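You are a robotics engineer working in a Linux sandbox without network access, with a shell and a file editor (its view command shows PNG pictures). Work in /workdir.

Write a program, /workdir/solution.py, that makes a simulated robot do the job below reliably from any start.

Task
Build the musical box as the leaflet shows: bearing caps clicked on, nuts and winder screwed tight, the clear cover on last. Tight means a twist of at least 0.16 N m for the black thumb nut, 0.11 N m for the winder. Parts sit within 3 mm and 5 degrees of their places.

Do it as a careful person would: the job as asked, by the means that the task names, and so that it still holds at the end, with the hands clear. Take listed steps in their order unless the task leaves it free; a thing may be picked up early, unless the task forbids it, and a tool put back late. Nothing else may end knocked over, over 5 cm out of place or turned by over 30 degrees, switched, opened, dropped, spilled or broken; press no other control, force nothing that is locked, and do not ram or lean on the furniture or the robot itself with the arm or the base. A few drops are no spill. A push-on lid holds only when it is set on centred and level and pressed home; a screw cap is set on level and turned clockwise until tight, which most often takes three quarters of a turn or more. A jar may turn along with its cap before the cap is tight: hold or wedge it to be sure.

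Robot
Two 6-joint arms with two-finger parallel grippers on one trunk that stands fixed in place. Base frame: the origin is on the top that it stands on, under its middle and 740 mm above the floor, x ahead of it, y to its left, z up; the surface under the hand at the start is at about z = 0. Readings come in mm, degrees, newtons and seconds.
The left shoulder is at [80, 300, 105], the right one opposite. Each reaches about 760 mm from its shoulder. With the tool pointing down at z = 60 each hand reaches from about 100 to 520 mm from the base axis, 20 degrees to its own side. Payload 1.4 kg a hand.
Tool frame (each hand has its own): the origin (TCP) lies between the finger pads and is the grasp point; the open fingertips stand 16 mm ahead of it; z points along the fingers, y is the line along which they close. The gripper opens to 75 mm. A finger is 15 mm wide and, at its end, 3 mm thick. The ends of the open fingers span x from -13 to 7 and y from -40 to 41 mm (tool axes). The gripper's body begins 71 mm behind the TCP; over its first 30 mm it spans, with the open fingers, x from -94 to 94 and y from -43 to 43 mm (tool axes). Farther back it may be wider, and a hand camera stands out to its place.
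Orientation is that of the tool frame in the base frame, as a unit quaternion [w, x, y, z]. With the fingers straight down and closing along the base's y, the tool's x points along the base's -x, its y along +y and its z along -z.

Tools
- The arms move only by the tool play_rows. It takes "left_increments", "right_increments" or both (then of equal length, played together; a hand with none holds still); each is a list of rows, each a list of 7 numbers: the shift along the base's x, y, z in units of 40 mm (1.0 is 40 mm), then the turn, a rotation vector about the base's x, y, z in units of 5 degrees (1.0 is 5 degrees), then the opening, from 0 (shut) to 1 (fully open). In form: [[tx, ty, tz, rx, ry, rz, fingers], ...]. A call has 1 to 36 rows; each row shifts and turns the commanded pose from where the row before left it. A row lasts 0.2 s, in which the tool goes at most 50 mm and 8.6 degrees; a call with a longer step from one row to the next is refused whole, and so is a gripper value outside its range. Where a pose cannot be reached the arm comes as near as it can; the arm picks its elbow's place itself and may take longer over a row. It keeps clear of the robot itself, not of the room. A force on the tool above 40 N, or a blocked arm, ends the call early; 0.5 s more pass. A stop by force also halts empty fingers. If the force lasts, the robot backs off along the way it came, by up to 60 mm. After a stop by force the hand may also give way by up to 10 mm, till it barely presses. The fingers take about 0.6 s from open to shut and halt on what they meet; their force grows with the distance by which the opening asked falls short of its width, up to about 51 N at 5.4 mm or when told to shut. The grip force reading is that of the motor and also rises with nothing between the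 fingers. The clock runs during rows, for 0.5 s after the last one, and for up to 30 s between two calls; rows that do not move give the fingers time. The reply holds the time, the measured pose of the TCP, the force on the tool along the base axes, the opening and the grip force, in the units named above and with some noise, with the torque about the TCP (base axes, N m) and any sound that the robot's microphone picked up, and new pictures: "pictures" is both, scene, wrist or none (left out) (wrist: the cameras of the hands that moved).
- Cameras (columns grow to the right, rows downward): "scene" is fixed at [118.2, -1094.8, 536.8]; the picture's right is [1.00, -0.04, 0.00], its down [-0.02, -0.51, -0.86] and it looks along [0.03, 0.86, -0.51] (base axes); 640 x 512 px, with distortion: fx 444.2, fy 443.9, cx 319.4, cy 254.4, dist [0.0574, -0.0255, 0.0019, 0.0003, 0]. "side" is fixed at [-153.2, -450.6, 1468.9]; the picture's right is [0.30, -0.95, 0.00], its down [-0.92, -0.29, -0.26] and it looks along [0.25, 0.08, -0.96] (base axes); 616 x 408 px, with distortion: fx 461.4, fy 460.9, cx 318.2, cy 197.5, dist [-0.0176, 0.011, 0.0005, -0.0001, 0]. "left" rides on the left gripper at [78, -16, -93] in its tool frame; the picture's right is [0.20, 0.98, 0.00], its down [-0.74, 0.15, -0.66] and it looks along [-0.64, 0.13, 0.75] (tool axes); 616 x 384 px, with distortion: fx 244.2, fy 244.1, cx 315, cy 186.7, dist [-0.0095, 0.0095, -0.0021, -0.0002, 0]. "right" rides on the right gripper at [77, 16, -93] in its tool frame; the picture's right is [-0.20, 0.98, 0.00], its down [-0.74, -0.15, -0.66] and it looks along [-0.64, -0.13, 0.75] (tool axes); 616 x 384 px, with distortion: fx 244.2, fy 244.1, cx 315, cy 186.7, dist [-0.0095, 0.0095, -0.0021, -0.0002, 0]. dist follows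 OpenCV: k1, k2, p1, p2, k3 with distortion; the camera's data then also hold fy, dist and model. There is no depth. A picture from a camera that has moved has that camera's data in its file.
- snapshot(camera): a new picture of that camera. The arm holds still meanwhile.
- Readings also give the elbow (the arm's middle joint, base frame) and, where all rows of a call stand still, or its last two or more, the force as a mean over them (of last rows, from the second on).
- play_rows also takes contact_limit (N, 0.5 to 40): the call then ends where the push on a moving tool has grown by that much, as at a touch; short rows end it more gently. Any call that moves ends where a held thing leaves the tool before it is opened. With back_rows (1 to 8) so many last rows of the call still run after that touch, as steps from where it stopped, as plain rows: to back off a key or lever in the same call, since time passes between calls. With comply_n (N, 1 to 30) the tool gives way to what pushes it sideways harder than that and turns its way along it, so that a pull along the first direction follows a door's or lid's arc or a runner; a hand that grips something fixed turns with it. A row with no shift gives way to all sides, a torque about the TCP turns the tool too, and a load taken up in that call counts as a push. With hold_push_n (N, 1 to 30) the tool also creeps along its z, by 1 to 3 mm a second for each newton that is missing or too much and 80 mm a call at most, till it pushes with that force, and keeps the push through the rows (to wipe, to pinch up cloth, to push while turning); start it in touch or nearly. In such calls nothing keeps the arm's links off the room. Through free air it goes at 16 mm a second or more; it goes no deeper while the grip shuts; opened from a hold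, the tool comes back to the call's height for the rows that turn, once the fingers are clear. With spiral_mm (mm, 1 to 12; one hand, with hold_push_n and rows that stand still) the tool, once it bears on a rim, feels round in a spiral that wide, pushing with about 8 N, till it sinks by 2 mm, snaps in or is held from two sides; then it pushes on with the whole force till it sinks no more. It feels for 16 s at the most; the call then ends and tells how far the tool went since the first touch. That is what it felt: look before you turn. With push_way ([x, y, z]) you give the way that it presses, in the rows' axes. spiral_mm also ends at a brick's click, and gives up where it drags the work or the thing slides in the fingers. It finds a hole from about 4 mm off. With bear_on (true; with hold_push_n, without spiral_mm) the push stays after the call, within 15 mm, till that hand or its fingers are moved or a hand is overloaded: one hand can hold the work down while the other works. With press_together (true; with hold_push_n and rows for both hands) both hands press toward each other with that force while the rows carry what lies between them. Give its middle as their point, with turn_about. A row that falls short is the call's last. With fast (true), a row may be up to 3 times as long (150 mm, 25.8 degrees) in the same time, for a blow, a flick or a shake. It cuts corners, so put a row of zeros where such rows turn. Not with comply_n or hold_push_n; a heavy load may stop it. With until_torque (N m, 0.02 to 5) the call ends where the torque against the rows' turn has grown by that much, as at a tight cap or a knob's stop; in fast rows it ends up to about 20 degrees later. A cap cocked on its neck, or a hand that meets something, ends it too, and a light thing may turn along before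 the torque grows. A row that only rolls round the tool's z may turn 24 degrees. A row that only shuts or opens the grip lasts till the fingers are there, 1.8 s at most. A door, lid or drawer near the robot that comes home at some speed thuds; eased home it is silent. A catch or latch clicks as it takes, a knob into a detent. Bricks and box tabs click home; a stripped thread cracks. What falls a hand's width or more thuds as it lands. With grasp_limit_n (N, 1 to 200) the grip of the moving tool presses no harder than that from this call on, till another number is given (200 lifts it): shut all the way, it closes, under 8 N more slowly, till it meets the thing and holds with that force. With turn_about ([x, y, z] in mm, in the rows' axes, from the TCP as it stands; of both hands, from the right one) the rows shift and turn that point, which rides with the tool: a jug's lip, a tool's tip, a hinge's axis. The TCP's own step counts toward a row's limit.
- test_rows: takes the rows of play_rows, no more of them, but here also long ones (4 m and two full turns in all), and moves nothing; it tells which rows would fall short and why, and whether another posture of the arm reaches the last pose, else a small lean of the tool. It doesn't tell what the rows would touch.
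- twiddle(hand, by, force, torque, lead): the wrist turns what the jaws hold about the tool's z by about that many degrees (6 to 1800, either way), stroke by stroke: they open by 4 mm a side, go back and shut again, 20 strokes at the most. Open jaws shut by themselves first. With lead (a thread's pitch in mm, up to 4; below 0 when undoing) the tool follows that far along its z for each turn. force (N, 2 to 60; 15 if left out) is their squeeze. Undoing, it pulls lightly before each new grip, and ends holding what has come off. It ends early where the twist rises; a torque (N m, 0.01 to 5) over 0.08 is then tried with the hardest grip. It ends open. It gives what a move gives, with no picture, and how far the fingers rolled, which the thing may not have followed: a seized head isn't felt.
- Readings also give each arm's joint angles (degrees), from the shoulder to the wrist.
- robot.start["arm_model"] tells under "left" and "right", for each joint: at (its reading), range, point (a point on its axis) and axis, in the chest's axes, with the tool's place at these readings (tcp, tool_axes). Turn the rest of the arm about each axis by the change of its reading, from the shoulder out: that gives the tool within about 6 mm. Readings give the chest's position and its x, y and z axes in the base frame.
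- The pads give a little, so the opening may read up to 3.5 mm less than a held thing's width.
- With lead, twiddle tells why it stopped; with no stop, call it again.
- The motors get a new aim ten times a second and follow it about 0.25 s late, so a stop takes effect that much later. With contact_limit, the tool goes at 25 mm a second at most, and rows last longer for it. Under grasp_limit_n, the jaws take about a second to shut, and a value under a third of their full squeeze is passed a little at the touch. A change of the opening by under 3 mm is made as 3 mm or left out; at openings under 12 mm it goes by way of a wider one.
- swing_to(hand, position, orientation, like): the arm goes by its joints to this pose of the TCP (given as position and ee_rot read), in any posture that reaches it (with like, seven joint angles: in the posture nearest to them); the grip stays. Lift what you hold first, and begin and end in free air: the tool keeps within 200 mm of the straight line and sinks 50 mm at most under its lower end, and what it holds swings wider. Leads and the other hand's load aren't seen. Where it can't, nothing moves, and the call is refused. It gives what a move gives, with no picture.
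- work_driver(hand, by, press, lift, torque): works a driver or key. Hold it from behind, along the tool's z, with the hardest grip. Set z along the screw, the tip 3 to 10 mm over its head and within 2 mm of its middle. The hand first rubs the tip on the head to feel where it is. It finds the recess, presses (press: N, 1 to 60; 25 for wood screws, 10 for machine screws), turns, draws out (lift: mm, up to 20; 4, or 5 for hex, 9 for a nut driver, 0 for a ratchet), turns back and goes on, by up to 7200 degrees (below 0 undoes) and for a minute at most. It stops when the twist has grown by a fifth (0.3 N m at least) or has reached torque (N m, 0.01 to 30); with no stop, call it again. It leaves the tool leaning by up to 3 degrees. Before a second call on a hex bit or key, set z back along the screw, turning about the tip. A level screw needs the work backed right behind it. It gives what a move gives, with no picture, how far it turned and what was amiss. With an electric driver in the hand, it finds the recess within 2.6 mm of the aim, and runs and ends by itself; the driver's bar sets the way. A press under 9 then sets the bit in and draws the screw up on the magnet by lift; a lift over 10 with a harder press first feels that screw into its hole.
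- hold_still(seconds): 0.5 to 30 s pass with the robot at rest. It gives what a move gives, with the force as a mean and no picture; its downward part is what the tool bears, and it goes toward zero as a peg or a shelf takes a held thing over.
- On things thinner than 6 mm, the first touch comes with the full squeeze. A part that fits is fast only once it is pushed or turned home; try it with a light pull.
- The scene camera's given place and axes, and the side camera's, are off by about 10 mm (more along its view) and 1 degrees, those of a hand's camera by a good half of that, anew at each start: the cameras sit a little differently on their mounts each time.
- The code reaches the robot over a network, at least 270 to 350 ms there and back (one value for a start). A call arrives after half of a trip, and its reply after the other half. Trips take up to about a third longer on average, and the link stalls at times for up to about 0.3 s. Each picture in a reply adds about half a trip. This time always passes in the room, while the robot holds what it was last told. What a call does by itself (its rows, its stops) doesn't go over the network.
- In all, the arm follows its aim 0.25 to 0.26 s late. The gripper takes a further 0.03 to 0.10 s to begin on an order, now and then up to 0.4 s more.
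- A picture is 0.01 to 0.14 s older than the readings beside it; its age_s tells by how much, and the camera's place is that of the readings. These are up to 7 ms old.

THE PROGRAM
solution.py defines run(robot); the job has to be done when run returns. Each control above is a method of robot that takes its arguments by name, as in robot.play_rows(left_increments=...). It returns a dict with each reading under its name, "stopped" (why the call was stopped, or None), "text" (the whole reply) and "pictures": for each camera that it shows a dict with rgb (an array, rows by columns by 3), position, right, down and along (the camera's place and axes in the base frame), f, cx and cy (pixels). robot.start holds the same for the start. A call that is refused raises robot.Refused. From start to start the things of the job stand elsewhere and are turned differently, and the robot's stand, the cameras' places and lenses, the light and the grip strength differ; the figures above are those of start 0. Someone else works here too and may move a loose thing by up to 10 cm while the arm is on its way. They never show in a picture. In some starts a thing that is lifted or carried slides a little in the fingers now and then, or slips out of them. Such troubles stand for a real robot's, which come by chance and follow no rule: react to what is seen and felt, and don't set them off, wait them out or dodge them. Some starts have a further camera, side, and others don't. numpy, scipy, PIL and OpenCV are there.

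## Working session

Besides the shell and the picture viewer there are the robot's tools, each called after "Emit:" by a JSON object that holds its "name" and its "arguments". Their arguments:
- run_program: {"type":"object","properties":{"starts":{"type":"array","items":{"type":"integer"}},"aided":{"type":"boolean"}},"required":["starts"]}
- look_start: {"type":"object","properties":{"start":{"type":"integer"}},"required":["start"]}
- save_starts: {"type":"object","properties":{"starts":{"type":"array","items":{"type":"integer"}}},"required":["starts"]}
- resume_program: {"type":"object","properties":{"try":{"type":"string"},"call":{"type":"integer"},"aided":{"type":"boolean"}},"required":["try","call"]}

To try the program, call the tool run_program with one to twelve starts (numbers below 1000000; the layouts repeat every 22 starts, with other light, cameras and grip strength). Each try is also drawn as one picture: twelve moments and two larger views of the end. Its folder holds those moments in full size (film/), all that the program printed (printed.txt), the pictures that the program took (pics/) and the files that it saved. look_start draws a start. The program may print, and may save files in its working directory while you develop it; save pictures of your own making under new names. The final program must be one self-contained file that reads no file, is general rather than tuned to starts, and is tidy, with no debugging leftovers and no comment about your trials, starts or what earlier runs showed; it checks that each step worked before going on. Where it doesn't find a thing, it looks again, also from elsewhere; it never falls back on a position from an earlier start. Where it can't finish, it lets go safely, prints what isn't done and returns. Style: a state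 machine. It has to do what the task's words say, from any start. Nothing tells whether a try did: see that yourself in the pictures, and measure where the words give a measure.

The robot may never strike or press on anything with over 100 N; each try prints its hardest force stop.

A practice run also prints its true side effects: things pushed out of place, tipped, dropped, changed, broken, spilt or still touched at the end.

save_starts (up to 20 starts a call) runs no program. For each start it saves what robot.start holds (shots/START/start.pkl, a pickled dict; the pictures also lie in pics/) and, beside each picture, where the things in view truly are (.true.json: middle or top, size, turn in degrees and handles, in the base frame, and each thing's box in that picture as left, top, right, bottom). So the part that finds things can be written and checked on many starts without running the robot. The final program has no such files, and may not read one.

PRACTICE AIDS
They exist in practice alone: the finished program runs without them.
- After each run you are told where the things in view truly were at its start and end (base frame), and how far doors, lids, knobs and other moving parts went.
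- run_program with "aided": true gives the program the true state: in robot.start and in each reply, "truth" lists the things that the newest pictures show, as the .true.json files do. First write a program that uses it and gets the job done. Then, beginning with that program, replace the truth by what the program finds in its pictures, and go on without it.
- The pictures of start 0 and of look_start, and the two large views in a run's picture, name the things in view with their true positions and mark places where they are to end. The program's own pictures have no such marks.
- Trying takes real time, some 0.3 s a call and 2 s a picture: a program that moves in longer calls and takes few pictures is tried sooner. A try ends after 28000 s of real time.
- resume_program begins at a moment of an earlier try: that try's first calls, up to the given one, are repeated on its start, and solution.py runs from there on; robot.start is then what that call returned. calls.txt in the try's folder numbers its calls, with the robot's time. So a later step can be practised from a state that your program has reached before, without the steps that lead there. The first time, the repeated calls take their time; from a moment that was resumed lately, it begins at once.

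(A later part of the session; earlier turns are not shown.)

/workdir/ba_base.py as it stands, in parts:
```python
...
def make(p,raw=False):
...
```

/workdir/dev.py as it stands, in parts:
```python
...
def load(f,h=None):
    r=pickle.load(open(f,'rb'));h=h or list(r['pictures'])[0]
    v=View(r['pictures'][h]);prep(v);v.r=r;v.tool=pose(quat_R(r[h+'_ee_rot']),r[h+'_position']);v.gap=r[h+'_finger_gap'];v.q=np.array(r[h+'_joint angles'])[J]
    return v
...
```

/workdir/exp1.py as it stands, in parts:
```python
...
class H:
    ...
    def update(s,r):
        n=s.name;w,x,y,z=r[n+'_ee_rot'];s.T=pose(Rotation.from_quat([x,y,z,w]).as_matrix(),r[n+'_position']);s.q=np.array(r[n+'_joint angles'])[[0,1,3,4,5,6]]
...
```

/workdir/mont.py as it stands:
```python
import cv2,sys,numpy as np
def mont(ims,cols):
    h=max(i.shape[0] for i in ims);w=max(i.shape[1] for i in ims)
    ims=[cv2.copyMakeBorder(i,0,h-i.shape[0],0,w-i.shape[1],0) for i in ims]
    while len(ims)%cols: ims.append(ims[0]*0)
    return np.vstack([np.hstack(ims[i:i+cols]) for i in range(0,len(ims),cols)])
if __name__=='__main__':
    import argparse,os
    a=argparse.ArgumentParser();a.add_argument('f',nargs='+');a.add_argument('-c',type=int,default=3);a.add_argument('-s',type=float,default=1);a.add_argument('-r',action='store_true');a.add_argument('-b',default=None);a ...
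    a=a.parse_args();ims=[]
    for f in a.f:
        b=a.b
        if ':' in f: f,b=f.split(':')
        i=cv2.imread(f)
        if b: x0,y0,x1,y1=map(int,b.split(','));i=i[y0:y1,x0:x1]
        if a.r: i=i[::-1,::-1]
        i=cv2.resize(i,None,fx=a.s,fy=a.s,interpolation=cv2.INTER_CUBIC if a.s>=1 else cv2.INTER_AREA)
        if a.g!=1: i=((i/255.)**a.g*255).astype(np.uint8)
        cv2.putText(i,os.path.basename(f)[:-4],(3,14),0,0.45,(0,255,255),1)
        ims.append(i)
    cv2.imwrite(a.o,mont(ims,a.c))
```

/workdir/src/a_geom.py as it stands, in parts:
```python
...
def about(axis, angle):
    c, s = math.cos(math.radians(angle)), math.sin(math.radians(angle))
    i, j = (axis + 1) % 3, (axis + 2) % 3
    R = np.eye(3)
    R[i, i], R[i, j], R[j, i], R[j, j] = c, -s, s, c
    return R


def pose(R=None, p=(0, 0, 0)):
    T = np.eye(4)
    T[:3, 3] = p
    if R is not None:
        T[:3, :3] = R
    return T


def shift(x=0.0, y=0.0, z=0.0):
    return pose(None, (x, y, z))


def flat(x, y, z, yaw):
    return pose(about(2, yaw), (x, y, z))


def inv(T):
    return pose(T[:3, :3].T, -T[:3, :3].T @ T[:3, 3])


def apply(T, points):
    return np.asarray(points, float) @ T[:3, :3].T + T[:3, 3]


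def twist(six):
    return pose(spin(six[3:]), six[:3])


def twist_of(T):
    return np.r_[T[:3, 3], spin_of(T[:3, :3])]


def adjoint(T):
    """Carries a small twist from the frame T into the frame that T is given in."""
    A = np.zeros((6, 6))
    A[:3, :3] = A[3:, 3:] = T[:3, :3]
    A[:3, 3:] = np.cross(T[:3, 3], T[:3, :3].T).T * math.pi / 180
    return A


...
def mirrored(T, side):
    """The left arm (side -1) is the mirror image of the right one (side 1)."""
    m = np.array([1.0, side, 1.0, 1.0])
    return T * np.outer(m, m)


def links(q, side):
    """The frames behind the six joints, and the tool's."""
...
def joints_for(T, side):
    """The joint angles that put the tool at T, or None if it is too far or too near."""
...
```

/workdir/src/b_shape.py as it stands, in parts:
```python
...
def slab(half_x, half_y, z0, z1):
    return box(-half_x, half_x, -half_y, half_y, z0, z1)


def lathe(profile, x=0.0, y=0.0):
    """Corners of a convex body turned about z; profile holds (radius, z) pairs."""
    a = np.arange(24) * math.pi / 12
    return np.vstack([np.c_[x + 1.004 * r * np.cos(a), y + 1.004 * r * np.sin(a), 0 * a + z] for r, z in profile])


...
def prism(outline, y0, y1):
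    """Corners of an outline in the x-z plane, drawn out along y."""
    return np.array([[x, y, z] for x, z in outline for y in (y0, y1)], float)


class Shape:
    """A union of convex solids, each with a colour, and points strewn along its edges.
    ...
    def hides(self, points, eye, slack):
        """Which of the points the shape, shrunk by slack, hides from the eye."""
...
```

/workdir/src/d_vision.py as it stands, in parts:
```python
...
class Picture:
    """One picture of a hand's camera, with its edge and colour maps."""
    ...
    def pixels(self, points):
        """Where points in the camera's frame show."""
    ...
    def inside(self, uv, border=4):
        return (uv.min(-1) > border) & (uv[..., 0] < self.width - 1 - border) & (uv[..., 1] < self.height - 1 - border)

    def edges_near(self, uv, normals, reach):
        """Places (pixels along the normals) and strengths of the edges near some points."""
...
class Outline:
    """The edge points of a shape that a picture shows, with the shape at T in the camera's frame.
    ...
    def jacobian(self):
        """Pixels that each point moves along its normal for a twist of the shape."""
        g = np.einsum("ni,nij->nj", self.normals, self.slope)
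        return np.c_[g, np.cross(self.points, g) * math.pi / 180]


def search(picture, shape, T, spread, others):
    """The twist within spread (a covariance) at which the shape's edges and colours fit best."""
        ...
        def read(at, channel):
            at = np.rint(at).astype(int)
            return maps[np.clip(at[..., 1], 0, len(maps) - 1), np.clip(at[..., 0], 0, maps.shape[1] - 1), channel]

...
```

```bash
cd /workdir; cat > src/c_models.py <<'E'


# ---------------------------------------------------------------- the gripper

FINGER_TIP = 16.0
FINGER = {"a": (7.2, -0.5, 13.6), "b": (7.3, 2.5, 14.7), "c": (-4.4, 0.1, 14.9), "d": (-17.2, 0.1, 0.8), "e": (-47.6, 2.2, -32.8),
          "f": (6.7, 3.3, -55.0), "g": (7.3, 7.15, -12.4), "h": (7.1, 22.85, -49.8)}
FINGER_END = np.array([FINGER[k] for k in "abcdg"] + [(-4.4, 2.4, 14.9), (-17.2, 2.6, 0.8), (7.1, 0.6, -12.4), (-28, 0.9, -11.5)])
FINGER_ROOT = np.array([FINGER[k] for k in "efgh"] + [(7.1, 0.6, -12.4), (-28, 0.9, -11.5), (-28, 3, -11.5), (-50, 14, -50),
                                                      (8, 25, -62), (8, 3, -62), (-70, 3, -62), (-70, 18, -62)])
FINGER_SHAPES = {s: Shape([("", FINGER_END * (1, s, 1)), ("", FINGER_ROOT * (1, s, 1))], step=20) for s in (1, -1)}
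PALM = Shape([("", box(-94, 17, -62, 62, -100, -61))], step=50)


def gripper_blockers(gap):
    """The parts of the gripper that hide things from its camera, placed in the tool's frame."""
    return [(FINGER_SHAPES[s], shift(y=s * gap / 2)) for s in (1, -1)] + [(PALM, np.eye(4))]


class FingerLines:
    """The fingers' outlines as their camera sees them when they are wide open."""

    def __init__(self, gap):
        rows = []
        for s in (1, -1):
            for line in ("ab", "ac", "cd", "de", "bg", "gh"):
                a, b = (np.array(FINGER[k]) * (1, s, 1) + (0, s * gap / 2, 0) for k in line)
                length = np.linalg.norm(b - a)
                outward = (1, 0, 1) if line == "ab" else (0, s if line[0] in "bg" else -s, 0)
                count = max(3, int(length / 1.2))
                rows += [np.r_[a + (b - a) * (i + 0.8) / (count + 0.6), (b - a) / length, outward] for i in range(count)]
        rows = np.array(rows)
        self.points, self.tangents, self.normals = rows[:, :3], rows[:, 3:6], (rows[:, 6:], rows[:, 6:])
        self.weights, self.owner, self.colours = np.ones(len(rows)), np.zeros(len(rows), int), np.array([""])
        self.centre, self.radius = np.zeros(3), -10.0

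    def edges_from(self, eye):
        return np.arange(len(self.points)), np.ones(len(self.points), bool)
E
cat > src/e_belief.py <<'E'


# ---------------------------------------------------------------- what is believed: a Kalman filter over the arms' errors and the things' poses

def variance(*sigmas):
    return np.diag(np.square(np.array(sigmas, float)))


class Body:
    """A thing with its pose: in the base frame, or in the tool's frame while an arm holds it."""

    def __init__(self, name, shape, slot):
        self.name, self.shape, self.slot = name, shape, slot
        self.T, self.holder, self.seat = None, None, None


class Belief:
    """Each arm has errors of its joints' zeros, a sag, its camera's mount and a rest that holds near one posture only."""

    ZERO, SAG, MOUNT, LOCAL = slice(0, 6), slice(6, 9), slice(9, 15), slice(15, 21)
    ARM_SPREAD = variance(1.5, 1.5, 1.5, 2.5, 2.5, 3.5, 0.5, 0.5, 0.5, 7, 5, 7, 0.4, 0.4, 0.4, 0.6, 0.6, 0.6, 0.2, 0.2, 0.2)

    def __init__(self):
        self.x, self.P = np.zeros(0), np.zeros((0, 0))
        self.bodies, self.base = [], None

    def allot(self, spread):
        slot = slice(len(self.x), len(self.x) + len(spread))
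        self.x, self.P = np.pad(self.x, (0, len(spread))), np.pad(self.P, (0, len(spread)))
        self.P[slot, slot] = spread
        return slot

    def add(self, name, shape):
        self.bodies.append(Body(name, shape, self.allot(np.zeros((6, 6)))))
        return self.bodies[-1]

    def put(self, body, T, spread, holder=None):
        """Forgets what was known of a body; spread is given along the axes of the frame that T is in."""
        body.T, body.holder, body.seat = T, holder, None
        turned = adjoint(pose(T[:3, :3].T))
        self.P[body.slot], self.P[:, body.slot] = 0, 0
        self.P[body.slot, body.slot] = turned @ spread @ turned.T

    def part(self, arm, which):
        return slice(arm.slot.start + which.start, arm.slot.start + which.stop)

    @staticmethod
    def joint_errors(q):
        """How each joint's error follows from the zeros and the sag in the posture q."""
        frames = links(q, 1)
        out = about(2, q[0])[:, 0]
        ahead = [(apply(frames[-1], (-30, 0, -100)) - frames[i][:3, 3]) @ out for i in (1, 2, 3)]
        return np.c_[np.eye(6), np.pad(np.diag(ahead) / 400, ((1, 2), (0, 0)))]

    def true_joints(self, arm, q):
        return q + self.joint_errors(q) @ self.x[arm.slot][:9]

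    def tool(self, arm, q):
        """Where the tool truly is when the joints read q."""
        return links(self.true_joints(arm, q), arm.side)[-1] @ twist(self.x[arm.slot][self.LOCAL])

    def reading_for(self, arm, T):
        """The joint readings at which the tool truly is at T."""
        true = joints_for(T @ inv(twist(self.x[arm.slot][self.LOCAL])), arm.side)
        return None if true is None else 2 * true - self.true_joints(arm, 2 * true - self.true_joints(arm, true)) - (true - (2 * true - self.true_joints(arm, true)))

    def mount(self, arm):
        return twist(self.x[arm.slot][self.MOUNT]) @ arm.mount

    def camera(self, picture):
        return self.tool(picture.arm, picture.joints) @ self.mount(picture.arm)

    def where(self, body):
        if body.seat is not None:
            return self.base.T @ body.seat
        return body.T if body.holder is None else self.tool(body.holder, body.holder.joints) @ body.T

    def travel(self, arm, q):
        """The arm is now in the posture q: the farther it went, the less of the local error holds."""
        kept = math.exp(-np.abs((q - arm.believed_at) * (1, 1, 1, 0.7, 0.7, 0.4)).max() / 30)
        local = self.part(arm, self.LOCAL)
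        self.x[local] *= kept
        self.P[local] *= kept
        self.P[:, local] *= kept
        self.P[local, local] += (1 - kept * kept) * self.ARM_SPREAD[self.LOCAL, self.LOCAL]
        arm.believed_at = q

    def expect(self, picture, T, slot=None, held=False):
        """A pose T (in the tool's frame if held) as the camera should see it, and how that depends on the state."""
        arm, H = picture.arm, np.zeros((6, len(self.x)))
        in_tool = T if held else inv(self.tool(arm, picture.joints)) @ T
        H[:, self.part(arm, self.MOUNT)] = -adjoint(inv(in_tool))
        if slot is not None:
            H[:, slot] = np.eye(6)
        if not held:
            frames = links(self.true_joints(arm, picture.joints), arm.side)
            axes = np.array([f[:3, a] * s for f, a, s in zip(frames, (2, 1, 1, 1, 0, 2), (arm.side, 1, 1, 1, -arm.side, -arm.side))])
            screws = np.c_[np.cross([f[:3, 3] for f in frames[:6]], axes) * math.pi / 180, axes].T
            H[:, arm.slot.start:arm.slot.start + 9] = -adjoint(inv(T)) @ screws @ self.joint_errors(picture.joints)
            H[:, self.part(arm, self.LOCAL)] = -adjoint(inv(in_tool))
        return inv(self.mount(arm)) @ in_tool, H

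    def blockers(self, picture, but=None):
        """All that may hide something in the picture, placed in the camera's frame."""
        arm = picture.arm
        from_tool, from_world = inv(self.mount(arm)), inv(self.camera(picture))
        found = [(shape, from_tool @ T) for shape, T in gripper_blockers(picture.gap)]
        for body in self.bodies:
            if body is not but and body.T is not None and body.name != "cover":
                found.append((body.shape, from_tool @ body.T if body.holder is arm else from_world @ self.where(body)))
        return found

    def measure(self, picture, body, slack=None):
        """Fits a body to a picture near where it is expected; slack widens the expectation."""
        T, H = self.expect(picture, body.T, body.slot, body.holder is picture.arm)
        spread = H @ self.P @ H.T + (0 if slack is None else slack)
        others = self.blockers(picture, body)
        fit = Fit(picture, body.shape, T, spread, others, search(picture, body.shape, T, spread, others))
        fit.H = H
        return fit

    def learn(self, fit):
        """Takes a fit in, allowing for the models' own errors."""
        sight = inv(fit.T)[:3, 3]
        rough = variance(0.12, 0.12, 0.12, 0.08, 0.08, 0.08)
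        rough[:3, :3] += np.outer(sight, sight) * 0.003 ** 2
        soften = np.linalg.inv(np.eye(6) + fit.information @ rough)
        information, PH = soften @ fit.information, self.P @ fit.H.T
        gain = PH @ np.linalg.inv(np.eye(6) + information @ fit.H @ PH)
        self.x += gain @ soften @ fit.pull
        self.P -= gain @ information @ PH.T
        self.P = (self.P + self.P.T) / 2
        for body in self.bodies:
            if body.T is not None:
                body.T = body.T @ twist(self.x[body.slot])
            self.x[body.slot] = 0

    def see_fingers(self, picture):
        """Finds how the camera sits on its mount from where the open fingers show."""
        lines = FingerLines(picture.gap)
        T, H = self.expect(picture, np.eye(4), held=True)
        spread = H @ self.P @ H.T
        fits = [Fit(picture, lines, T, spread, (), search(picture, lines, T, spread * wider, ())) for wider in (1, 1.5, 2.5)]
        fit = max(fits, key=lambda f: f.support)
        fit.H = H
        if fit.support > 0.6:
            self.learn(fit)
        return fit.support > 0.6
E
python - <<'E'
s=open('/workdir/src/e_belief.py').read()
a=s.index("        return None if true is None else 2");b=s.index("\n",a)
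s=s[:a]+"""        if true is None:
            return None
        q = true
        for _ in range(2):
            q = q + true - self.true_joints(arm, q)
        return q"""+s[b:]
open('/workdir/src/e_belief.py','w').write(s)
E
cat > dv.py <<'E'
import pickle,time,sys,glob,json,os
for f in sorted(glob.glob('/workdir/src/[a-z]_*.py')):
    if f[13] in os.environ.get('MODS','abcdefghijklmnopqrstuvwxy'): exec(compile(open(f).read(),f,'exec'))
from mont import mont
np.set_printoptions(precision=2,suppress=True,linewidth=200)
def rd(f): return pickle.load(open(f,'rb'))
def reading(r,h):
    w,x,y,z=r[h+'_ee_rot'];return pose(Rotation.from_quat([x,y,z,w]).as_matrix(),r[h+'_position'])
def campose(p):
    u,_,vt=np.linalg.svd(np.array([p['right'],p['down'],p['along']]).T);return pose(u@vt,p['position'])
class FakeArm:
    def __init__(s,B,name,start):
        s.name=name;s.side=1 if name=='right' else -1;s.slot=B.allot(B.ARM_SPREAD);s.load=0;s.B=B;s.set(start);s.believed_at=s.joints
        s.mount=inv(reading(start,name))@campose(start['pictures'][name])
    def set(s,r):
        s.joints=joints_for(reading(r,s.name),s.side);s.gap=r[s.name+'_finger_gap']
    def pic(s,r):
        s.set(r);s.B.travel(s,s.joints);p=Picture(r['pictures'][s.name],s);p.r=r;return p
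def draw(pic,items,scale=2,crop=None,gamma=0.8):
    im=cv2.resize(pic.rgb[:,:,::-1],None,fx=scale,fy=scale,interpolation=cv2.INTER_CUBIC);im=((im/255.)**gamma*255).astype(np.uint8)
    for k,(shape,T,others) in enumerate(items):
        for u,v in (Outline(pic,shape,T,others).uv+.5)*scale-.5:
            cv2.circle(im,(int(u+.5),int(v+.5)),1 if scale>4.5 else 0,[(255,0,255),(0,0,255),(255,255,0)][k%3],-1)
    if crop is not None:
        x,y,r=crop;im=cv2.getRectSubPix(im,(int(2*r*scale),int(2*r*scale)),(float(x*scale),float(y*scale)))
    return im
BASEXY={0:(275,-160),1:(275,140),2:(275,40),10:(275,90),14:(275,-60),21:(225,90),3:(275,140),4:(275,140),5:(275,-160),9:(275,140),13:(225,140),20:(275,40)}
bpar=dict(ph=21,pc=2,pw=2,px=60.1,py=114.4,pz=32,cw=1.5,ch=1.5,bx0=-47,bx1=-21.3,by0=-54.7,by1=44.6,bz=50.2,sx=-35.1,sy0=-37,sy1=26.9,sr=2.5,sz=71.4,ax=-24.3,ay=85.8,az=66.5,ar=3,
 kx=-21.1,ky=-91.8,kz=60.5,kr=1.5,fr=5,fz=34,wx=21.9,wy=-92,wz=53.2,wr=1.5,qx=22.6,qy0=-67.4,qy1=61.3,qw=8.8,qt=4,qz=49,qz2=62,qi=3.4,qi2=6.9,qz3=58,lx=75,ly=130,tc=1.5,sc=1.2,ac=1.2)
def mkbase(p):
    g=type('g',(),p)
    so=[('walnut',np.vstack([slab(g.lx,g.ly,0,g.ph-g.pc),slab(g.lx-g.pw,g.ly-g.pw,0,g.ph)[1::2]])),
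        ('brass',np.vstack([slab(g.px,g.py,g.ph,g.pz-g.ch),slab(g.px-g.cw,g.py-g.cw,0,g.pz)[1::2]])),
        ('',box(g.bx0,g.bx1,g.by0,g.by1,g.pz,g.bz))]
    pin=lambda x,y,r,z0,z1,c: ('',lathe([(r,z0),(r,z1-c*1.5),(r-c,z1)],x,y))
    so+=[pin(g.sx,g.sy0,g.sr,g.bz,g.sz,g.sc),pin(g.sx,g.sy1,g.sr,g.bz,g.sz,g.sc),pin(g.ax,g.ay,g.ar,g.pz,g.az,g.ac),pin(g.kx,g.ky,g.kr,g.fz,g.kz,.8),('',rod(g.fr,g.pz,g.fz,g.kx,g.ky)),pin(g.wx,g.wy,g.wr,g.pz,g.wz,.8)]
    for y in(g.qy0,g.qy1):
        so.append(('',box(g.qx-g.qw,g.qx+g.qw,y-g.qt,y+g.qt,g.pz,g.qz)))
        for s in(1,-1): so.append(('',prism([(g.qx+s*g.qi,g.qz),(g.qx+s*g.qw,g.qz),(g.qx+s*g.qw,g.qz2),(g.qx+s*g.qi2,g.qz2),(g.qx+s*g.qi,g.qz3)],y-g.qt,y+g.qt)))
    return so
E
cat > t1.py <<'E'
exec(open('dv.py').read())
_,xs=rd('v/fing3.pkl');bad=0;E=[];t=time.time()
for s in range(40):
    st=rd(f'shots/{s}/start.pkl');B=Belief()
    for h in('left','right'):
        a=FakeArm(B,h,st);ok=B.see_fingers(a.pic(st));m=B.mount(a)
        x=xs[s,h];ref=inv(mirrored(twist(x)@shift(.3,0,-.8),a.side))@pose(a.mount[:3,:3],[77.5,16*a.side,-93])
        e=apply(inv(m),[0,0,8])-apply(inv(ref),[0,0,8]);E.append(e)
        if not ok or np.abs(e).max()>.8: print(s,h,ok,e)
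print(np.mean(E,0),np.std(E,0),time.time()-t)
E
python t1.py
```

```text
6 left True [ 0.31 -0.16  1.17]
[-0.    0.04  0.06] [0.1  0.16 0.3 ] 49.13622283935547
```

```bash
cd /workdir; cat > t2.py <<'E'
exec(open('dv.py').read())
if os.path.exists('v/bpar.pkl'): bpar.update(rd('v/bpar.pkl'))
S=Shape(mkbase(bpar));out=[]
for s in map(int,sys.argv[1:]):
    st=rd(f'shots/{s}/start.pkl');B=Belief();A={h:FakeArm(B,h,st) for h in('left','right')}
    for a in A.values(): B.see_fingers(a.pic(st))
    b=B.base=B.add('base',S);B.put(b,flat(*BASEXY[s],0,0),variance(3,3,.3,.1,.1,1))
    for h in('right','left'):
        a=A[h]
        for f in sorted(glob.glob(f'runs/008_start{s}/{h}_base*.pkl'))+sorted(glob.glob(f'runs/008_start{s}/{h}_survey*.pkl')):
            p=a.pic(rd(f));t=time.time();T,H=B.expect(p,b.T,b.slot)
            if Outline(p,S,T,B.blockers(p,b)).share<.3: continue
            fit=B.measure(p,b);t=time.time()-t
            e=twist_of(inv(T)@fit.T)
            print(s,f[-16:-4],'sup %.2f con %.2f share %.2f surp %.1f t %.2f'%(fit.support,fit.contrast,fit.share,fit.surprise,t),e)
            if fit.support>.4: B.learn(fit);out.append((s,h,f,fit.T,B.mount(a)))
        print(h,B.x[a.slot])
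    print(twist_of(b.T))
pickle.dump(out,open('v/basefits.pkl','wb'))
E
python t2.py 1 2
```

```text
1 right_base14 sup 0.61 con 0.53 share 0.54 surp 1.1 t 0.34 [ 0.73  6.05 11.7   1.02 -1.29  1.34]
1 right_base15 sup 0.64 con 0.50 share 0.66 surp 3.2 t 0.26 [-3.9   1.37 -0.92  0.55  0.76  0.07]
1 right_base16 sup 0.66 con 0.73 share 0.58 surp 5.0 t 0.15 [ 1.82 -1.67 -0.66 -0.17  0.09 -0.4 ]
1 right_base17 sup 0.64 con 0.60 share 0.73 surp 1.4 t 0.17 [-0.09  0.68 -0.09  0.22 -0.09  0.09]
1 right_base18 sup 0.67 con 0.66 share 0.48 surp 2.3 t 0.17 [ 0.91 -0.92 -0.59  0.07  0.24 -0.1 ]
1 right_base19 sup 0.59 con 0.67 share 0.45 surp 4.0 t 0.04 [ 0.41  0.48 -1.52  0.06  0.09  0.06]
1 right_base20 sup 0.65 con 0.65 share 0.48 surp 1.8 t 0.05 [-0.14  0.22  0.47  0.02  0.02 -0.04]
1 right_base21 sup 0.60 con 0.66 share 0.79 surp 2.3 t 0.23 [ 0.72 -0.73 -1.28 -0.01 -0.13 -0.13]
1 right_base22 sup 0.58 con 0.57 share 0.73 surp 1.8 t 0.21 [ 0.68  0.06 -0.01  0.12  0.11 -0.15]
1 right_base23 sup 0.60 con 0.54 share 0.71 surp 1.9 t 0.19 [-0.91  0.94  0.36 -0.01  0.17  0.17]
1 right_base24 sup 0.60 con 0.79 share 0.66 surp 2.9 t 0.20 [-1.73  1.64  0.45  0.18  0.13 -0.09]
1 ght_survey08 sup 0.64 con 0.71 share 0.44 surp 1.2 t 0.17 [ 0.41 -0.62 -2.46 -0.2   0.02  0.01]
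1 ght_survey09 sup 0.60 con 0.61 share 0.69 surp 2.3 t 0.21 [-0.55  2.85  3.52  0.43 -0.14  0.21]
1 ght_survey10 sup 0.61 con 0.58 share 0.47 surp 2.5 t 0.07 [ 0.29  0.94 -1.27  0.01  0.25 -0.05]
1 ght_survey11 sup 0.55 con 0.50 share 0.77 surp 4.8 t 0.23 [-3.46 -3.42 -0.97 -0.36  0.15  0.25]
right [-0.55  0.52  0.23  0.44 -0.02  1.15  0.42  0.16  0.19  0.63 -2.19 -1.86 -0.28  0.22  0.24 -0.08  0.01 -0.02 -0.01 -0.02  0.02]
1 /left_base05 sup 0.57 con 0.73 share 0.69 surp 1.7 t 0.35 [ 5.99 -4.1   7.85 -0.7  -3.23 -1.22]
1 /left_base06 sup 0.56 con 0.46 share 0.51 surp 1.7 t 0.16 [-1.66  0.4  -1.   -0.01  0.11 -0.07]
1 /left_base07 sup 0.43 con 0.40 share 0.69 surp 5.2 t 0.22 [ 3.02 -1.45  1.93  0.42 -0.22 -0.14]
1 /left_base08 sup 0.53 con 0.63 share 0.89 surp 5.3 t 0.21 [-2.65 -1.67 -2.27 -0.36  0.59  0.73]
1 /left_base09 sup 0.55 con 0.52 share 0.74 surp 3.3 t 0.19 [-0.58 -2.14 -0.32 -0.   -0.11 -0.12]
1 /left_base10 sup 0.57 con 0.56 share 0.73 surp 2.9 t 0.07 [ 0.43 -0.15 -0.42  0.1  -0.1   0.12]
1 /left_base11 sup 0.59 con 0.54 share 0.73 surp 1.7 t 0.07 [-0.14 -0.3  -0.16  0.05 -0.01 -0.05]
1 /left_base12 sup 0.58 con 0.56 share 0.75 surp 2.6 t 0.19 [-0.41  1.05 -1.21  0.12  0.3   0.23]
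1 /left_base13 sup 0.61 con 0.53 share 0.49 surp 2.2 t 0.15 [ 1.05 -0.48 -0.18 -0.09  0.13  0.11]
1 /left_base14 sup 0.64 con 0.69 share 0.53 surp 2.6 t 0.17 [-1.12 -1.45 -0.83  0.08  0.13  0.21]
1 /left_base15 sup 0.63 con 0.78 share 0.89 surp 4.0 t 0.20 [-2.9  -1.   -0.83 -0.29  0.39  0.03]
left [-0.64  0.5   0.46  1.37  0.46  1.31  0.16  0.49  0.73 -4.19 -0.38 -0.39  0.1  -0.56  0.27 -1.21 -0.01 -0.77 -0.18 -0.26  0.04]
[267.12 140.93   0.08  -0.     0.17   0.55]
2 right_base14 sup 0.63 con 0.59 share 0.50 surp 1.3 t 0.32 [ 1.55 -3.79  6.56 -0.29  0.38  0.68]
2 right_base15 sup 0.60 con 0.53 share 0.75 surp 1.9 t 0.22 [-1.77  1.    0.12  0.28  0.65 -0.05]
2 right_base16 sup 0.56 con 0.67 share 0.84 surp 2.2 t 0.26 [ 1.55  0.53  1.14  0.04 -0.06  0.07]
2 right_base17 sup 0.58 con 0.64 share 0.66 surp 2.5 t 0.18 [ 1.3  -0.35  0.14 -0.01 -0.05 -0.1 ]
2 right_base18 sup 0.55 con 0.71 share 0.70 surp 2.2 t 0.20 [-1.28 -0.46 -1.49 -0.07  0.11  0.07]
2 right_base19 sup 0.55 con 0.74 share 0.71 surp 1.8 t 0.04 [-0.38  0.07  0.01  0.06 -0.03  0.05]
2 right_base20 sup 0.56 con 0.74 share 0.69 surp 1.2 t 0.06 [ 0.18 -0.18 -0.    0.01 -0.01 -0.01]
2 right_base21 sup 0.57 con 0.69 share 0.72 surp 2.1 t 0.19 [ 1.3   0.33  0.89 -0.15 -0.12  0.03]
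2 right_base22 sup 0.58 con 0.79 share 0.55 surp 2.6 t 0.15 [ 0.76 -0.85 -0.59  0.03 -0.01 -0.41]
2 right_base23 sup 0.61 con 0.64 share 0.93 surp 3.9 t 0.20 [-1.93  1.39 -0.73  0.26  0.09  0.4 ]
2 right_base24 sup 0.57 con 0.60 share 0.75 surp 1.9 t 0.17 [ 0.28  0.01  1.02 -0.02  0.05 -0.01]
2 ght_survey08 sup 0.57 con 0.62 share 0.71 surp 2.1 t 0.21 [ 1.58 -0.35 -1.45 -0.28 -0.27  0.06]
2 ght_survey09 sup 0.54 con 0.61 share 0.92 surp 2.4 t 0.23 [-0.57  3.15  0.43  0.27  0.08  0.23]
2 ght_survey10 sup 0.53 con 0.42 share 0.75 surp 1.0 t 0.20 [ 0.39  0.14 -0.46  0.06  0.04  0.04]
2 ght_survey11 sup 0.57 con 0.75 share 0.86 surp 3.4 t 0.22 [-1.09 -2.04 -1.56 -0.27  0.21 -0.07]
right [ 0.38  0.86 -0.21 -1.32  0.28  0.74  0.2   0.35  0.07 -4.    7.38  6.26 -0.54 -0.41  0.06 -0.07  0.04 -0.06 -0.01 -0.02  0.  ]
2 /left_base05 sup 0.62 con 0.85 share 0.50 surp 1.5 t 0.29 [-0.63 -8.14  5.14 -1.05 -1.78  0.17]
2 /left_base06 sup 0.63 con 0.75 share 0.47 surp 2.6 t 0.16 [-0.02 -1.72  2.19 -0.43 -0.27 -0.05]
2 /left_base07 sup 0.54 con 0.45 share 0.62 surp 1.8 t 0.22 [ 0.18 -0.02  0.17  0.24  0.33 -0.17]
2 /left_base08 sup 0.58 con 0.73 share 0.54 surp 1.2 t 0.21 [ 0.34 -0.21 -0.09  0.08  0.1   0.21]
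2 /left_base09 sup 0.62 con 0.66 share 0.87 surp 2.1 t 0.21 [-1.07 -0.48  0.06 -0.04 -0.04  0.09]
2 /left_base10 sup 0.61 con 0.65 share 0.88 surp 1.2 t 0.07 [-0.1   0.05  0.04  0.05 -0.08 -0.02]
2 /left_base11 sup 0.61 con 0.66 share 0.88 surp 1.4 t 0.07 [-0.05  0.08  0.16  0.03 -0.11 -0.02]
2 /left_base12 sup 0.62 con 0.67 share 0.62 surp 1.8 t 0.17 [ 0.24 -0.01  0.62 -0.21 -0.09  0.16]
2 /left_base13 sup 0.59 con 0.67 share 0.62 surp 2.3 t 0.18 [ 0.4   0.6   0.56  0.07 -0.32 -0.34]
2 /left_base14 sup 0.61 con 0.66 share 0.60 surp 1.3 t 0.18 [-0.54 -0.08 -0.18  0.   -0.09  0.1 ]
2 /left_base15 sup 0.59 con 0.50 share 0.50 surp 1.6 t 0.16 [ 0.09  0.33  0.26  0.03  0.06 -0.33]
left [-1.29  0.81  0.27  0.69 -0.5  -0.75 -0.07  0.2   0.09  6.6   1.23 -4.53 -0.34  0.14 -0.2  -0.1  -0.12  0.15 -0.16 -0.   -0.19]
[274.45  44.61   0.05   0.14   0.18   0.86]
```

```bash
cd /workdir; python t2.py 0 1 2 10 14 21 > v/log.txt; cat >> dv.py <<'E'
def bundle(obs,make,par,free,sched=((4,1.5),(4,1.5),(3,1.2),(3,1),(3,.8),(2,.6),(2,.6)),psig=2,holes=None,step=1.5,prior=None):
    """obs: [pic,T,others,spread]; make(par)->solids; holes(par)->holes"""
    par=dict(par);p0=dict(par)
    def verts(p): return [np.asarray(v,float) for _,v in make(p)]+[lathe([(r,z)],x,y)[::2] for x,y,z,r in (holes(p) if holes else ())]
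    mv=[np.zeros(6) for o in obs];Ts=[o[1] for o in obs]
    for reach,sig in sched:
        S=Shape(make(par),holes(par) if holes else (),step);vs=verts(par);V=np.vstack(vs);own=np.concatenate([[i]*len(v) for i,v in enumerate(vs)])
        Wt=np.zeros((len(S.points),len(V)))
        for i in range(len(S.points)):
            c=np.nonzero(own==S.owner[i])[0];d=V[c]-S.points[i];t=d@S.tangents[i];off=np.linalg.norm(d-np.outer(t,S.tangents[i]),axis=1)
            a=np.argmin(off+1e3*(t>0));b=np.argmin(off+1e3*(t<0));Wt[i,c[a]]+=t[b]/(t[b]-t[a]);Wt[i,c[b]]+=-t[a]/(t[b]-t[a])
        dP=np.array([Wt@((np.vstack(verts({**par,k:par[k]+.02}))-V)/.02) for k in free]).reshape(len(free),len(S.points),3)
        data=[]
        for o,T in zip(obs,Ts):
            O=Outline(o[0],S,T,o[2]);Jp=O.jacobian()
            data.append((np.c_[Jp,np.einsum('kij,ij->ik',dP[:,O.index],Jp[:,:3])],*(o[0].edges_near(O.uv,O.normals,reach) if len(Jp) else (np.zeros((0,3)),)*2),O.weights,O.index))
        N=6*len(obs);x=np.zeros(N+len(free))
        for it in range(5):
            H=np.zeros((len(x),len(x)));g=np.zeros(len(x));rs=[];ws=[];w0s=[]
            for i,(A,pl,st,w0,_) in enumerate(data):
                cols=np.r_[6*i:6*i+6,N:len(x)];pr=A@x[cols]
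                w=st*np.exp(-0.5*((pl-pr[:,None])/sig)**2);sw=w.sum(1);tg=(w*pl).sum(1)/(sw+1e-9);ww=w0*sw/(sw+0.15)
                H[np.ix_(cols,cols)]+=A.T@(A*ww[:,None]);g[cols]+=A.T@(ww*tg);rs.append(tg-pr);ws.append(ww);w0s.append(w0)
                K=np.linalg.inv(obs[i][3]+1e-6*np.eye(6));H[6*i:6*i+6,6*i:6*i+6]+=K;g[6*i:6*i+6]-=K@mv[i]
            for j,k in enumerate(free):
                ps=(prior or {}).get(k,psig);H[N+j,N+j]+=1/ps**2;g[N+j]+=(p0[k]-par[k])/ps**2
            x=np.linalg.solve(H,g)
        mv=[m+x[6*i:6*i+6] for i,m in enumerate(mv)];Ts=[o[1]@twist(m) for o,m in zip(obs,mv)]
        for j,k in enumerate(free): par[k]=round(float(par[k]+x[N+j]),2)
    r=np.concatenate(rs);w=np.concatenate(ws);print('rms %.2f support %.2f'%(np.sqrt((w*r*r).sum()/w.sum()),w.sum()/np.concatenate(w0s).sum()))
    sd=np.sqrt(np.diag(np.linalg.inv(H)))[N:];print(' '.join(f'{k}={par[k]}'+('?' if e>.25 else '') for k,e in zip(free,sd)))
    idx=np.concatenate([d[4] for d in data]);S.sup=np.bincount(idx,w,len(S.points))/(np.bincount(idx,np.concatenate(w0s),len(S.points))+1e-9);S.cnt=np.bincount(idx,None,len(S.points))
    return Ts,par,S,mv
class PA:
    def __init__(s,r,h): s.side=1 if h=='right' else -1;s.joints=joints_for(reading(r,h),s.side);s.gap=r[h+'_finger_gap'];s.load=0
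def loadpic(f,h):
    r=rd(f);p=Picture(r['pictures'][h],PA(r,h));p.r=r;p.colour=p.light=p.red=p.blue=None;return p
E
cat > t3.py <<'E'
exec(open('dv.py').read())
F=rd('v/basefits.pkl');print(len(F))
if os.path.exists('v/bpar.pkl'): bpar.update(rd('v/bpar.pkl'))
S=Shape(mkbase(bpar));ims=[]
for s,h,f,T,m in [F[i] for i in (3,8,30,45)]:
    p=loadpic(f,h);ims.append(draw(p,[(S,T,[(a,inv(m)@b) for a,b in gripper_blockers(p.gap)])],1.5))
cv2.imwrite('v/a.png',mont(ims,2))
E
python t3.py
```

```text
158
```

View /workdir/v/a.png

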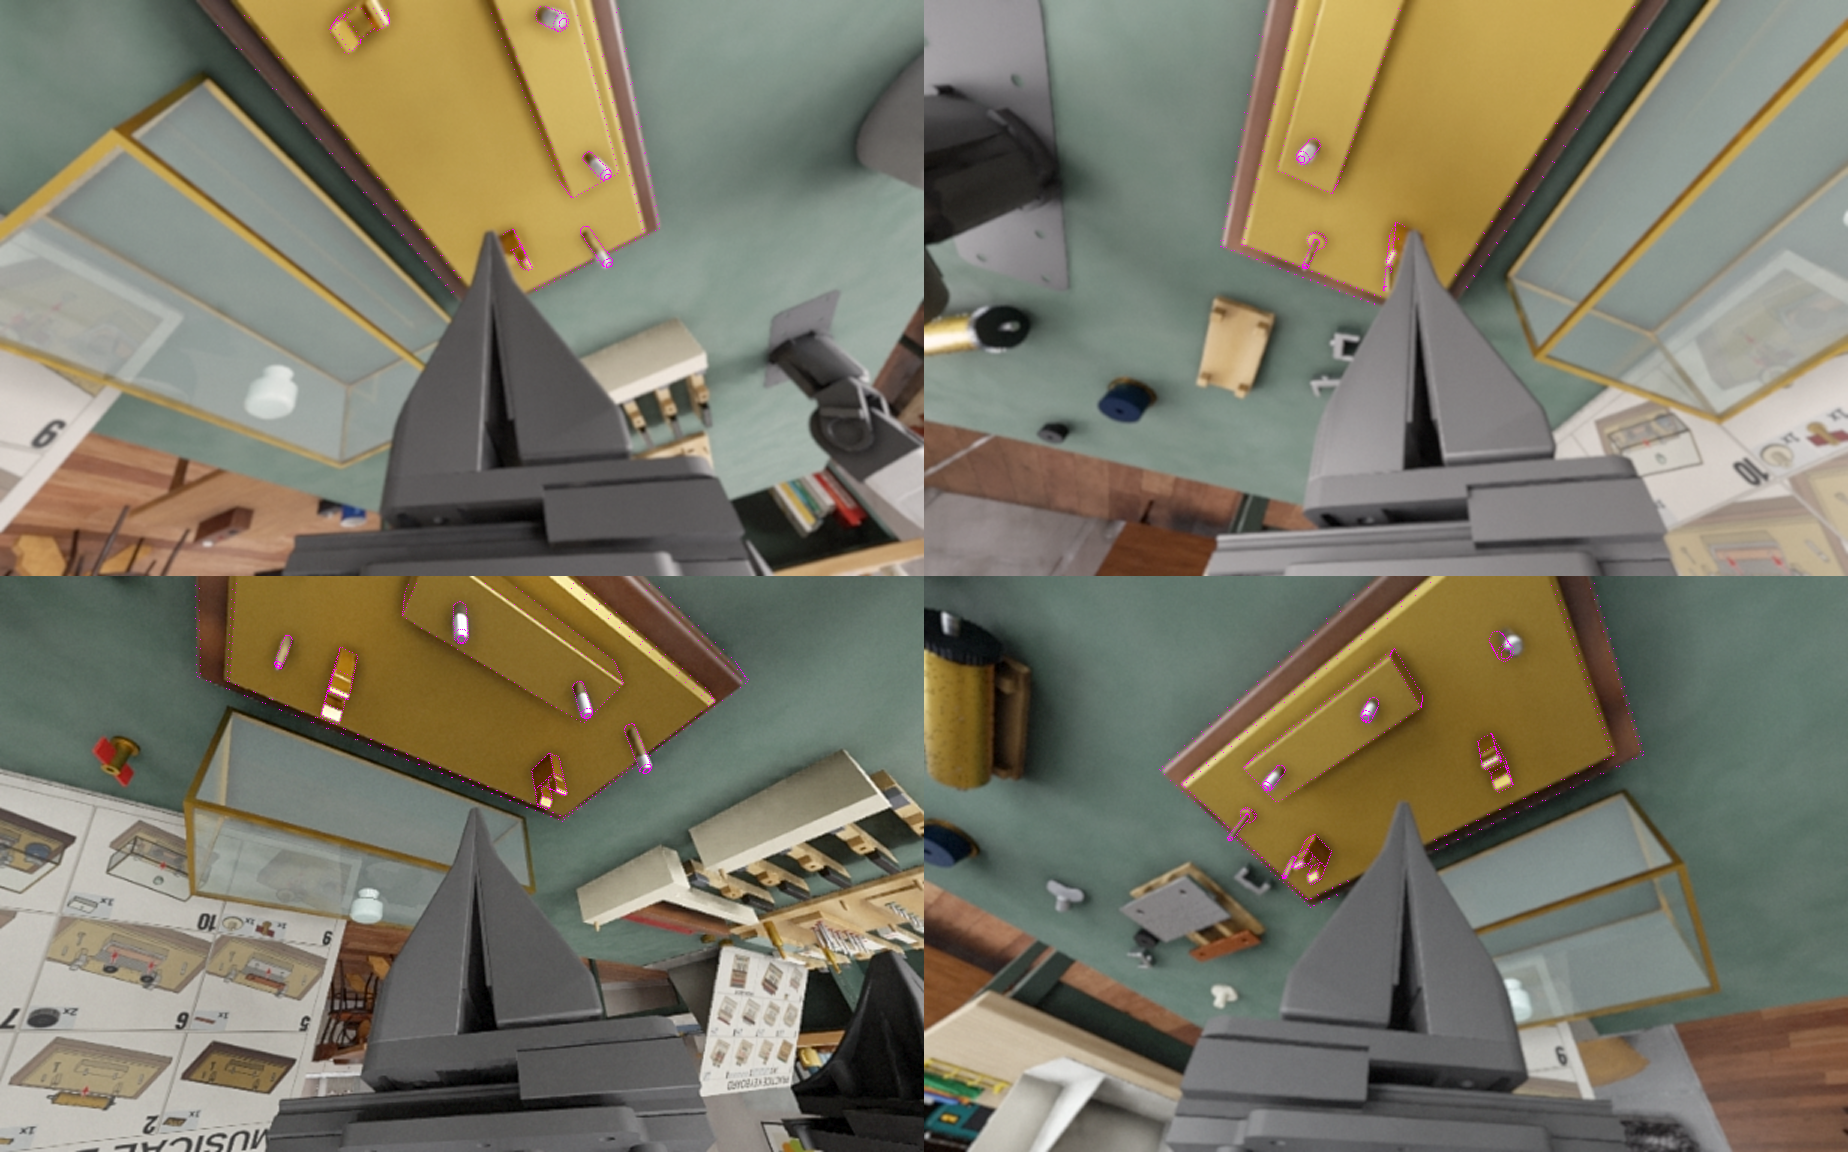

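```bash
cd /workdir; cat > t3.py <<'E'
exec(open('dv.py').read())
F=rd('v/basefits.pkl');F=[x for x in F if 'base' in x[2]][::2]
obs=[]
for s,h,f,T,m in F:
    p=loadpic(f,h);obs.append([p,T,[(a,inv(m)@b) for a,b in gripper_blockers(p.gap)],variance(3,3,3,1,1,1)])
free=[k for k in bpar if k not in('kr','wr','fz','lx','ly','tc','sc','ac','sr','ar','pw','cw','ch','pc')]
for init in (dict(ph=21,pz=32),dict(ph=24,pz=32,pc=1,pw=1,cw=.6,ch=.6),dict(ph=26,pz=32,pc=1,pw=1,cw=.6,ch=.6),dict(ph=24,pz=32,pc=3,pw=3,cw=.6,ch=.6)):
    Ts,par,S,mv=bundle(obs,mkbase,{**bpar,**init},free,sched=((5,2),(5,2),(4,1.5),(4,1.5),(3,1.2),(3,1),(3,1),(3,.8),(2,.6),(2,.6)),psig=1)
    print([round(S.sup[S.owner==k]@S.cnt[S.owner==k]/S.cnt[S.owner==k].sum(),2).item() for k in range(len(S.solids))])
    pickle.dump((Ts,par),open(f"v/ba_{init['ph']}_{init.get('pc',0)}.pkl",'wb'))
E
time python t3.py; python mont.py runs/007_start1/right00{1,2,3}.png runs/006_start0/right016.png -c 2 -s 1.5 -r 2>&1 | tail -1
```

```text
rms 0.53 support 0.61
ph=20.99 px=60.81 py=115.83 pz=30.63 bx0=-47.98 bx1=-21.99 by0=-55.11 by1=45.1 bz=49.67 sx=-35.84 sy0=-37.21 sy1=27.19 sz=70.32 ax=-23.81 ay=90.6 az=62.39 kx=-21.83 ky=-92.82 kz=60.53 fr=4.86 wx=21.82 wy=-92.92 wz=52.69 qx=22.73 qy0=-68.15 qy1=62.04 qw=8.63 qt=3.95 qz=52.4 qz2=61.14 qi=3.48 qi2=6.85 qz3=57.56
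[0.62, 0.66, 0.66, 0.56, 0.53, 0.57, 0.49, 0.49, 0.5, 0.63, 0.5, 0.52, 0.62, 0.51, 0.53]
rms 0.53 support 0.60
ph=19.91 px=60.62 py=115.06 pz=30.55 bx0=-47.92 bx1=-22.0 by0=-55.21 by1=44.84 bz=49.76 sx=-35.86 sy0=-37.35 sy1=26.95 sz=70.34 ax=-23.81 ay=90.32 az=62.52 kx=-21.85 ky=-92.84 kz=60.51 fr=4.8 wx=21.88 wy=-93.0 wz=52.63 qx=22.67 qy0=-68.21 qy1=61.81 qw=8.58 qt=3.93 qz=52.53 qz2=61.29 qi=3.51 qi2=6.87 qz3=57.73
[0.64, 0.66, 0.65, 0.55, 0.52, 0.55, 0.5, 0.48, 0.5, 0.63, 0.49, 0.52, 0.61, 0.49, 0.53]
rms 0.53 support 0.60
ph=20.06 px=60.66 py=115.19 pz=30.61 bx0=-47.94 bx1=-22.01 by0=-55.23 by1=44.87 bz=49.85 sx=-35.87 sy0=-37.36 sy1=26.97 sz=70.43 ax=-23.82 ay=90.37 az=62.63 kx=-21.86 ky=-92.87 kz=60.61 fr=4.81 wx=21.88 wy=-93.03 wz=52.72 qx=22.69 qy0=-68.23 qy1=61.85 qw=8.58 qt=3.93 qz=52.61 qz2=61.39 qi=3.5 qi2=6.87 qz3=57.81
[0.64, 0.66, 0.65, 0.55, 0.52, 0.55, 0.49, 0.48, 0.5, 0.62, 0.49, 0.52, 0.61, 0.51, 0.52]
rms 0.53 support 0.60
ph=21.12 px=60.57 py=114.35 pz=30.78 bx0=-47.83 bx1=-21.96 by0=-54.91 by1=44.69 bz=49.92 sx=-35.76 sy0=-37.1 sy1=26.87 sz=70.48 ax=-23.77 ay=90.05 az=62.48 kx=-21.77 ky=-92.38 kz=60.44 fr=4.86 wx=21.82 wy=-92.49 wz=52.62 qx=22.59 qy0=-67.82 qy1=61.64 qw=8.55 qt=3.92 qz=52.58 qz2=61.29 qi=3.5 qi2=6.81 qz3=57.79
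[0.58, 0.68, 0.65, 0.55, 0.52, 0.56, 0.49, 0.49, 0.5, 0.62, 0.49, 0.52, 0.62, 0.5, 0.53]
real	1m3.246s
user	1m52.071s
sys	0m1.332s
```

```bash
cd /workdir; cat > t4.py <<'E'
exec(open('dv.py').read())
F=rd('v/basefits.pkl');F=[x for x in F if 'base' in x[2]][::2]
Ts,par=rd('v/ba_24_1.pkl')
par.update(ph=20,pz=30.3,px=61,py=116,pc=1.2,pw=1.2,cw=.8,ch=.8)
obs=[]
for (s,h,f,_,m),T in zip(F,Ts):
    p=loadpic(f,h);obs.append([p,T,[(a,inv(m)@b) for a,b in gripper_blockers(p.gap)],variance(3,3,3,1,1,1)])
m=[x[4] for x in F if x[0]==0 and x[1]=='right'][-1]
o2=[]
for n,T in enumerate(rd('v/Ts1.pkl')[0]):
    p=loadpic(f'runs/006_start0/right{n+1:03d}.pkl','right');o2.append([p,T@shift(0,0,1.2),[(a,inv(m)@b) for a,b in gripper_blockers(p.gap)],variance(3,3,3,1,1,1)])
T2,_,_,_=bundle(o2,mkbase,par,[],sched=((6,3),(5,2),(4,1.5),(3,1)))
for o,T in zip(o2,T2): o[1]=T
obs+=o2
free=[k for k in bpar if k not in('kr','wr','lx','ly','tc','sc','ac','sr','ar','pw','cw','ch','pc')]
Ts,par,S,mv=bundle(obs,mkbase,par,free,sched=((4,1.5),(4,1.5),(3,1.2),(3,1),(3,1),(3,.8),(2,.6),(2,.6)),psig=1)
pickle.dump((Ts,par),open('v/ba_all.pkl','wb'))
ims=[]
for P,r in(((-36,27,60),22),((-24,90,50),28),((22.6,62,50),24),((0,-93,45),40),((-70,-125,20),35),((-70,125,20),35)):
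    c=[]
    for o,T in zip(obs,Ts):
        q=apply(T,P);uv=o[0].pixels(q);e=inv(T)[:3,3]-P
        if q[2]>20 and o[0].inside(uv,25) and not any(a.hides(apply(inv(b),q[None]),inv(b)[:3,3],-6)[0] for a,b in o[2]): c.append((np.linalg.norm(q)*(1+(e[2]/np.linalg.norm(e))**2),o,T,uv,q))
    c.sort(key=lambda x:x[0])
    for _,o,T,uv,q in c[:4]:
        rr=r*244/q[2];ims.append(draw(o[0],[(S,T,o[2])] if len(ims)%4 else [],150/rr,(*uv,rr))[:300,:300])
cv2.imwrite('v/a.png',mont(ims,6))
E
python t4.py
```

```text
rms 0.73 support 0.69

rms 0.53 support 0.60
ph=19.88 px=60.49 py=115.06 pz=30.72 bx0=-47.63 bx1=-21.69 by0=-55.09 by1=45.03 bz=49.7 sx=-35.54 sy0=-37.22 sy1=27.13 sz=70.36 ax=-23.5 ay=90.55 az=62.39 kx=-21.53 ky=-92.68 kz=60.62 fr=4.91 fz=33.36 wx=22.12 wy=-92.85 wz=52.5 qx=22.97 qy0=-68.08 qy1=61.98 qw=8.58 qt=3.95 qz=52.48 qz2=61.29 qi=3.5 qi2=6.89 qz3=57.56
```

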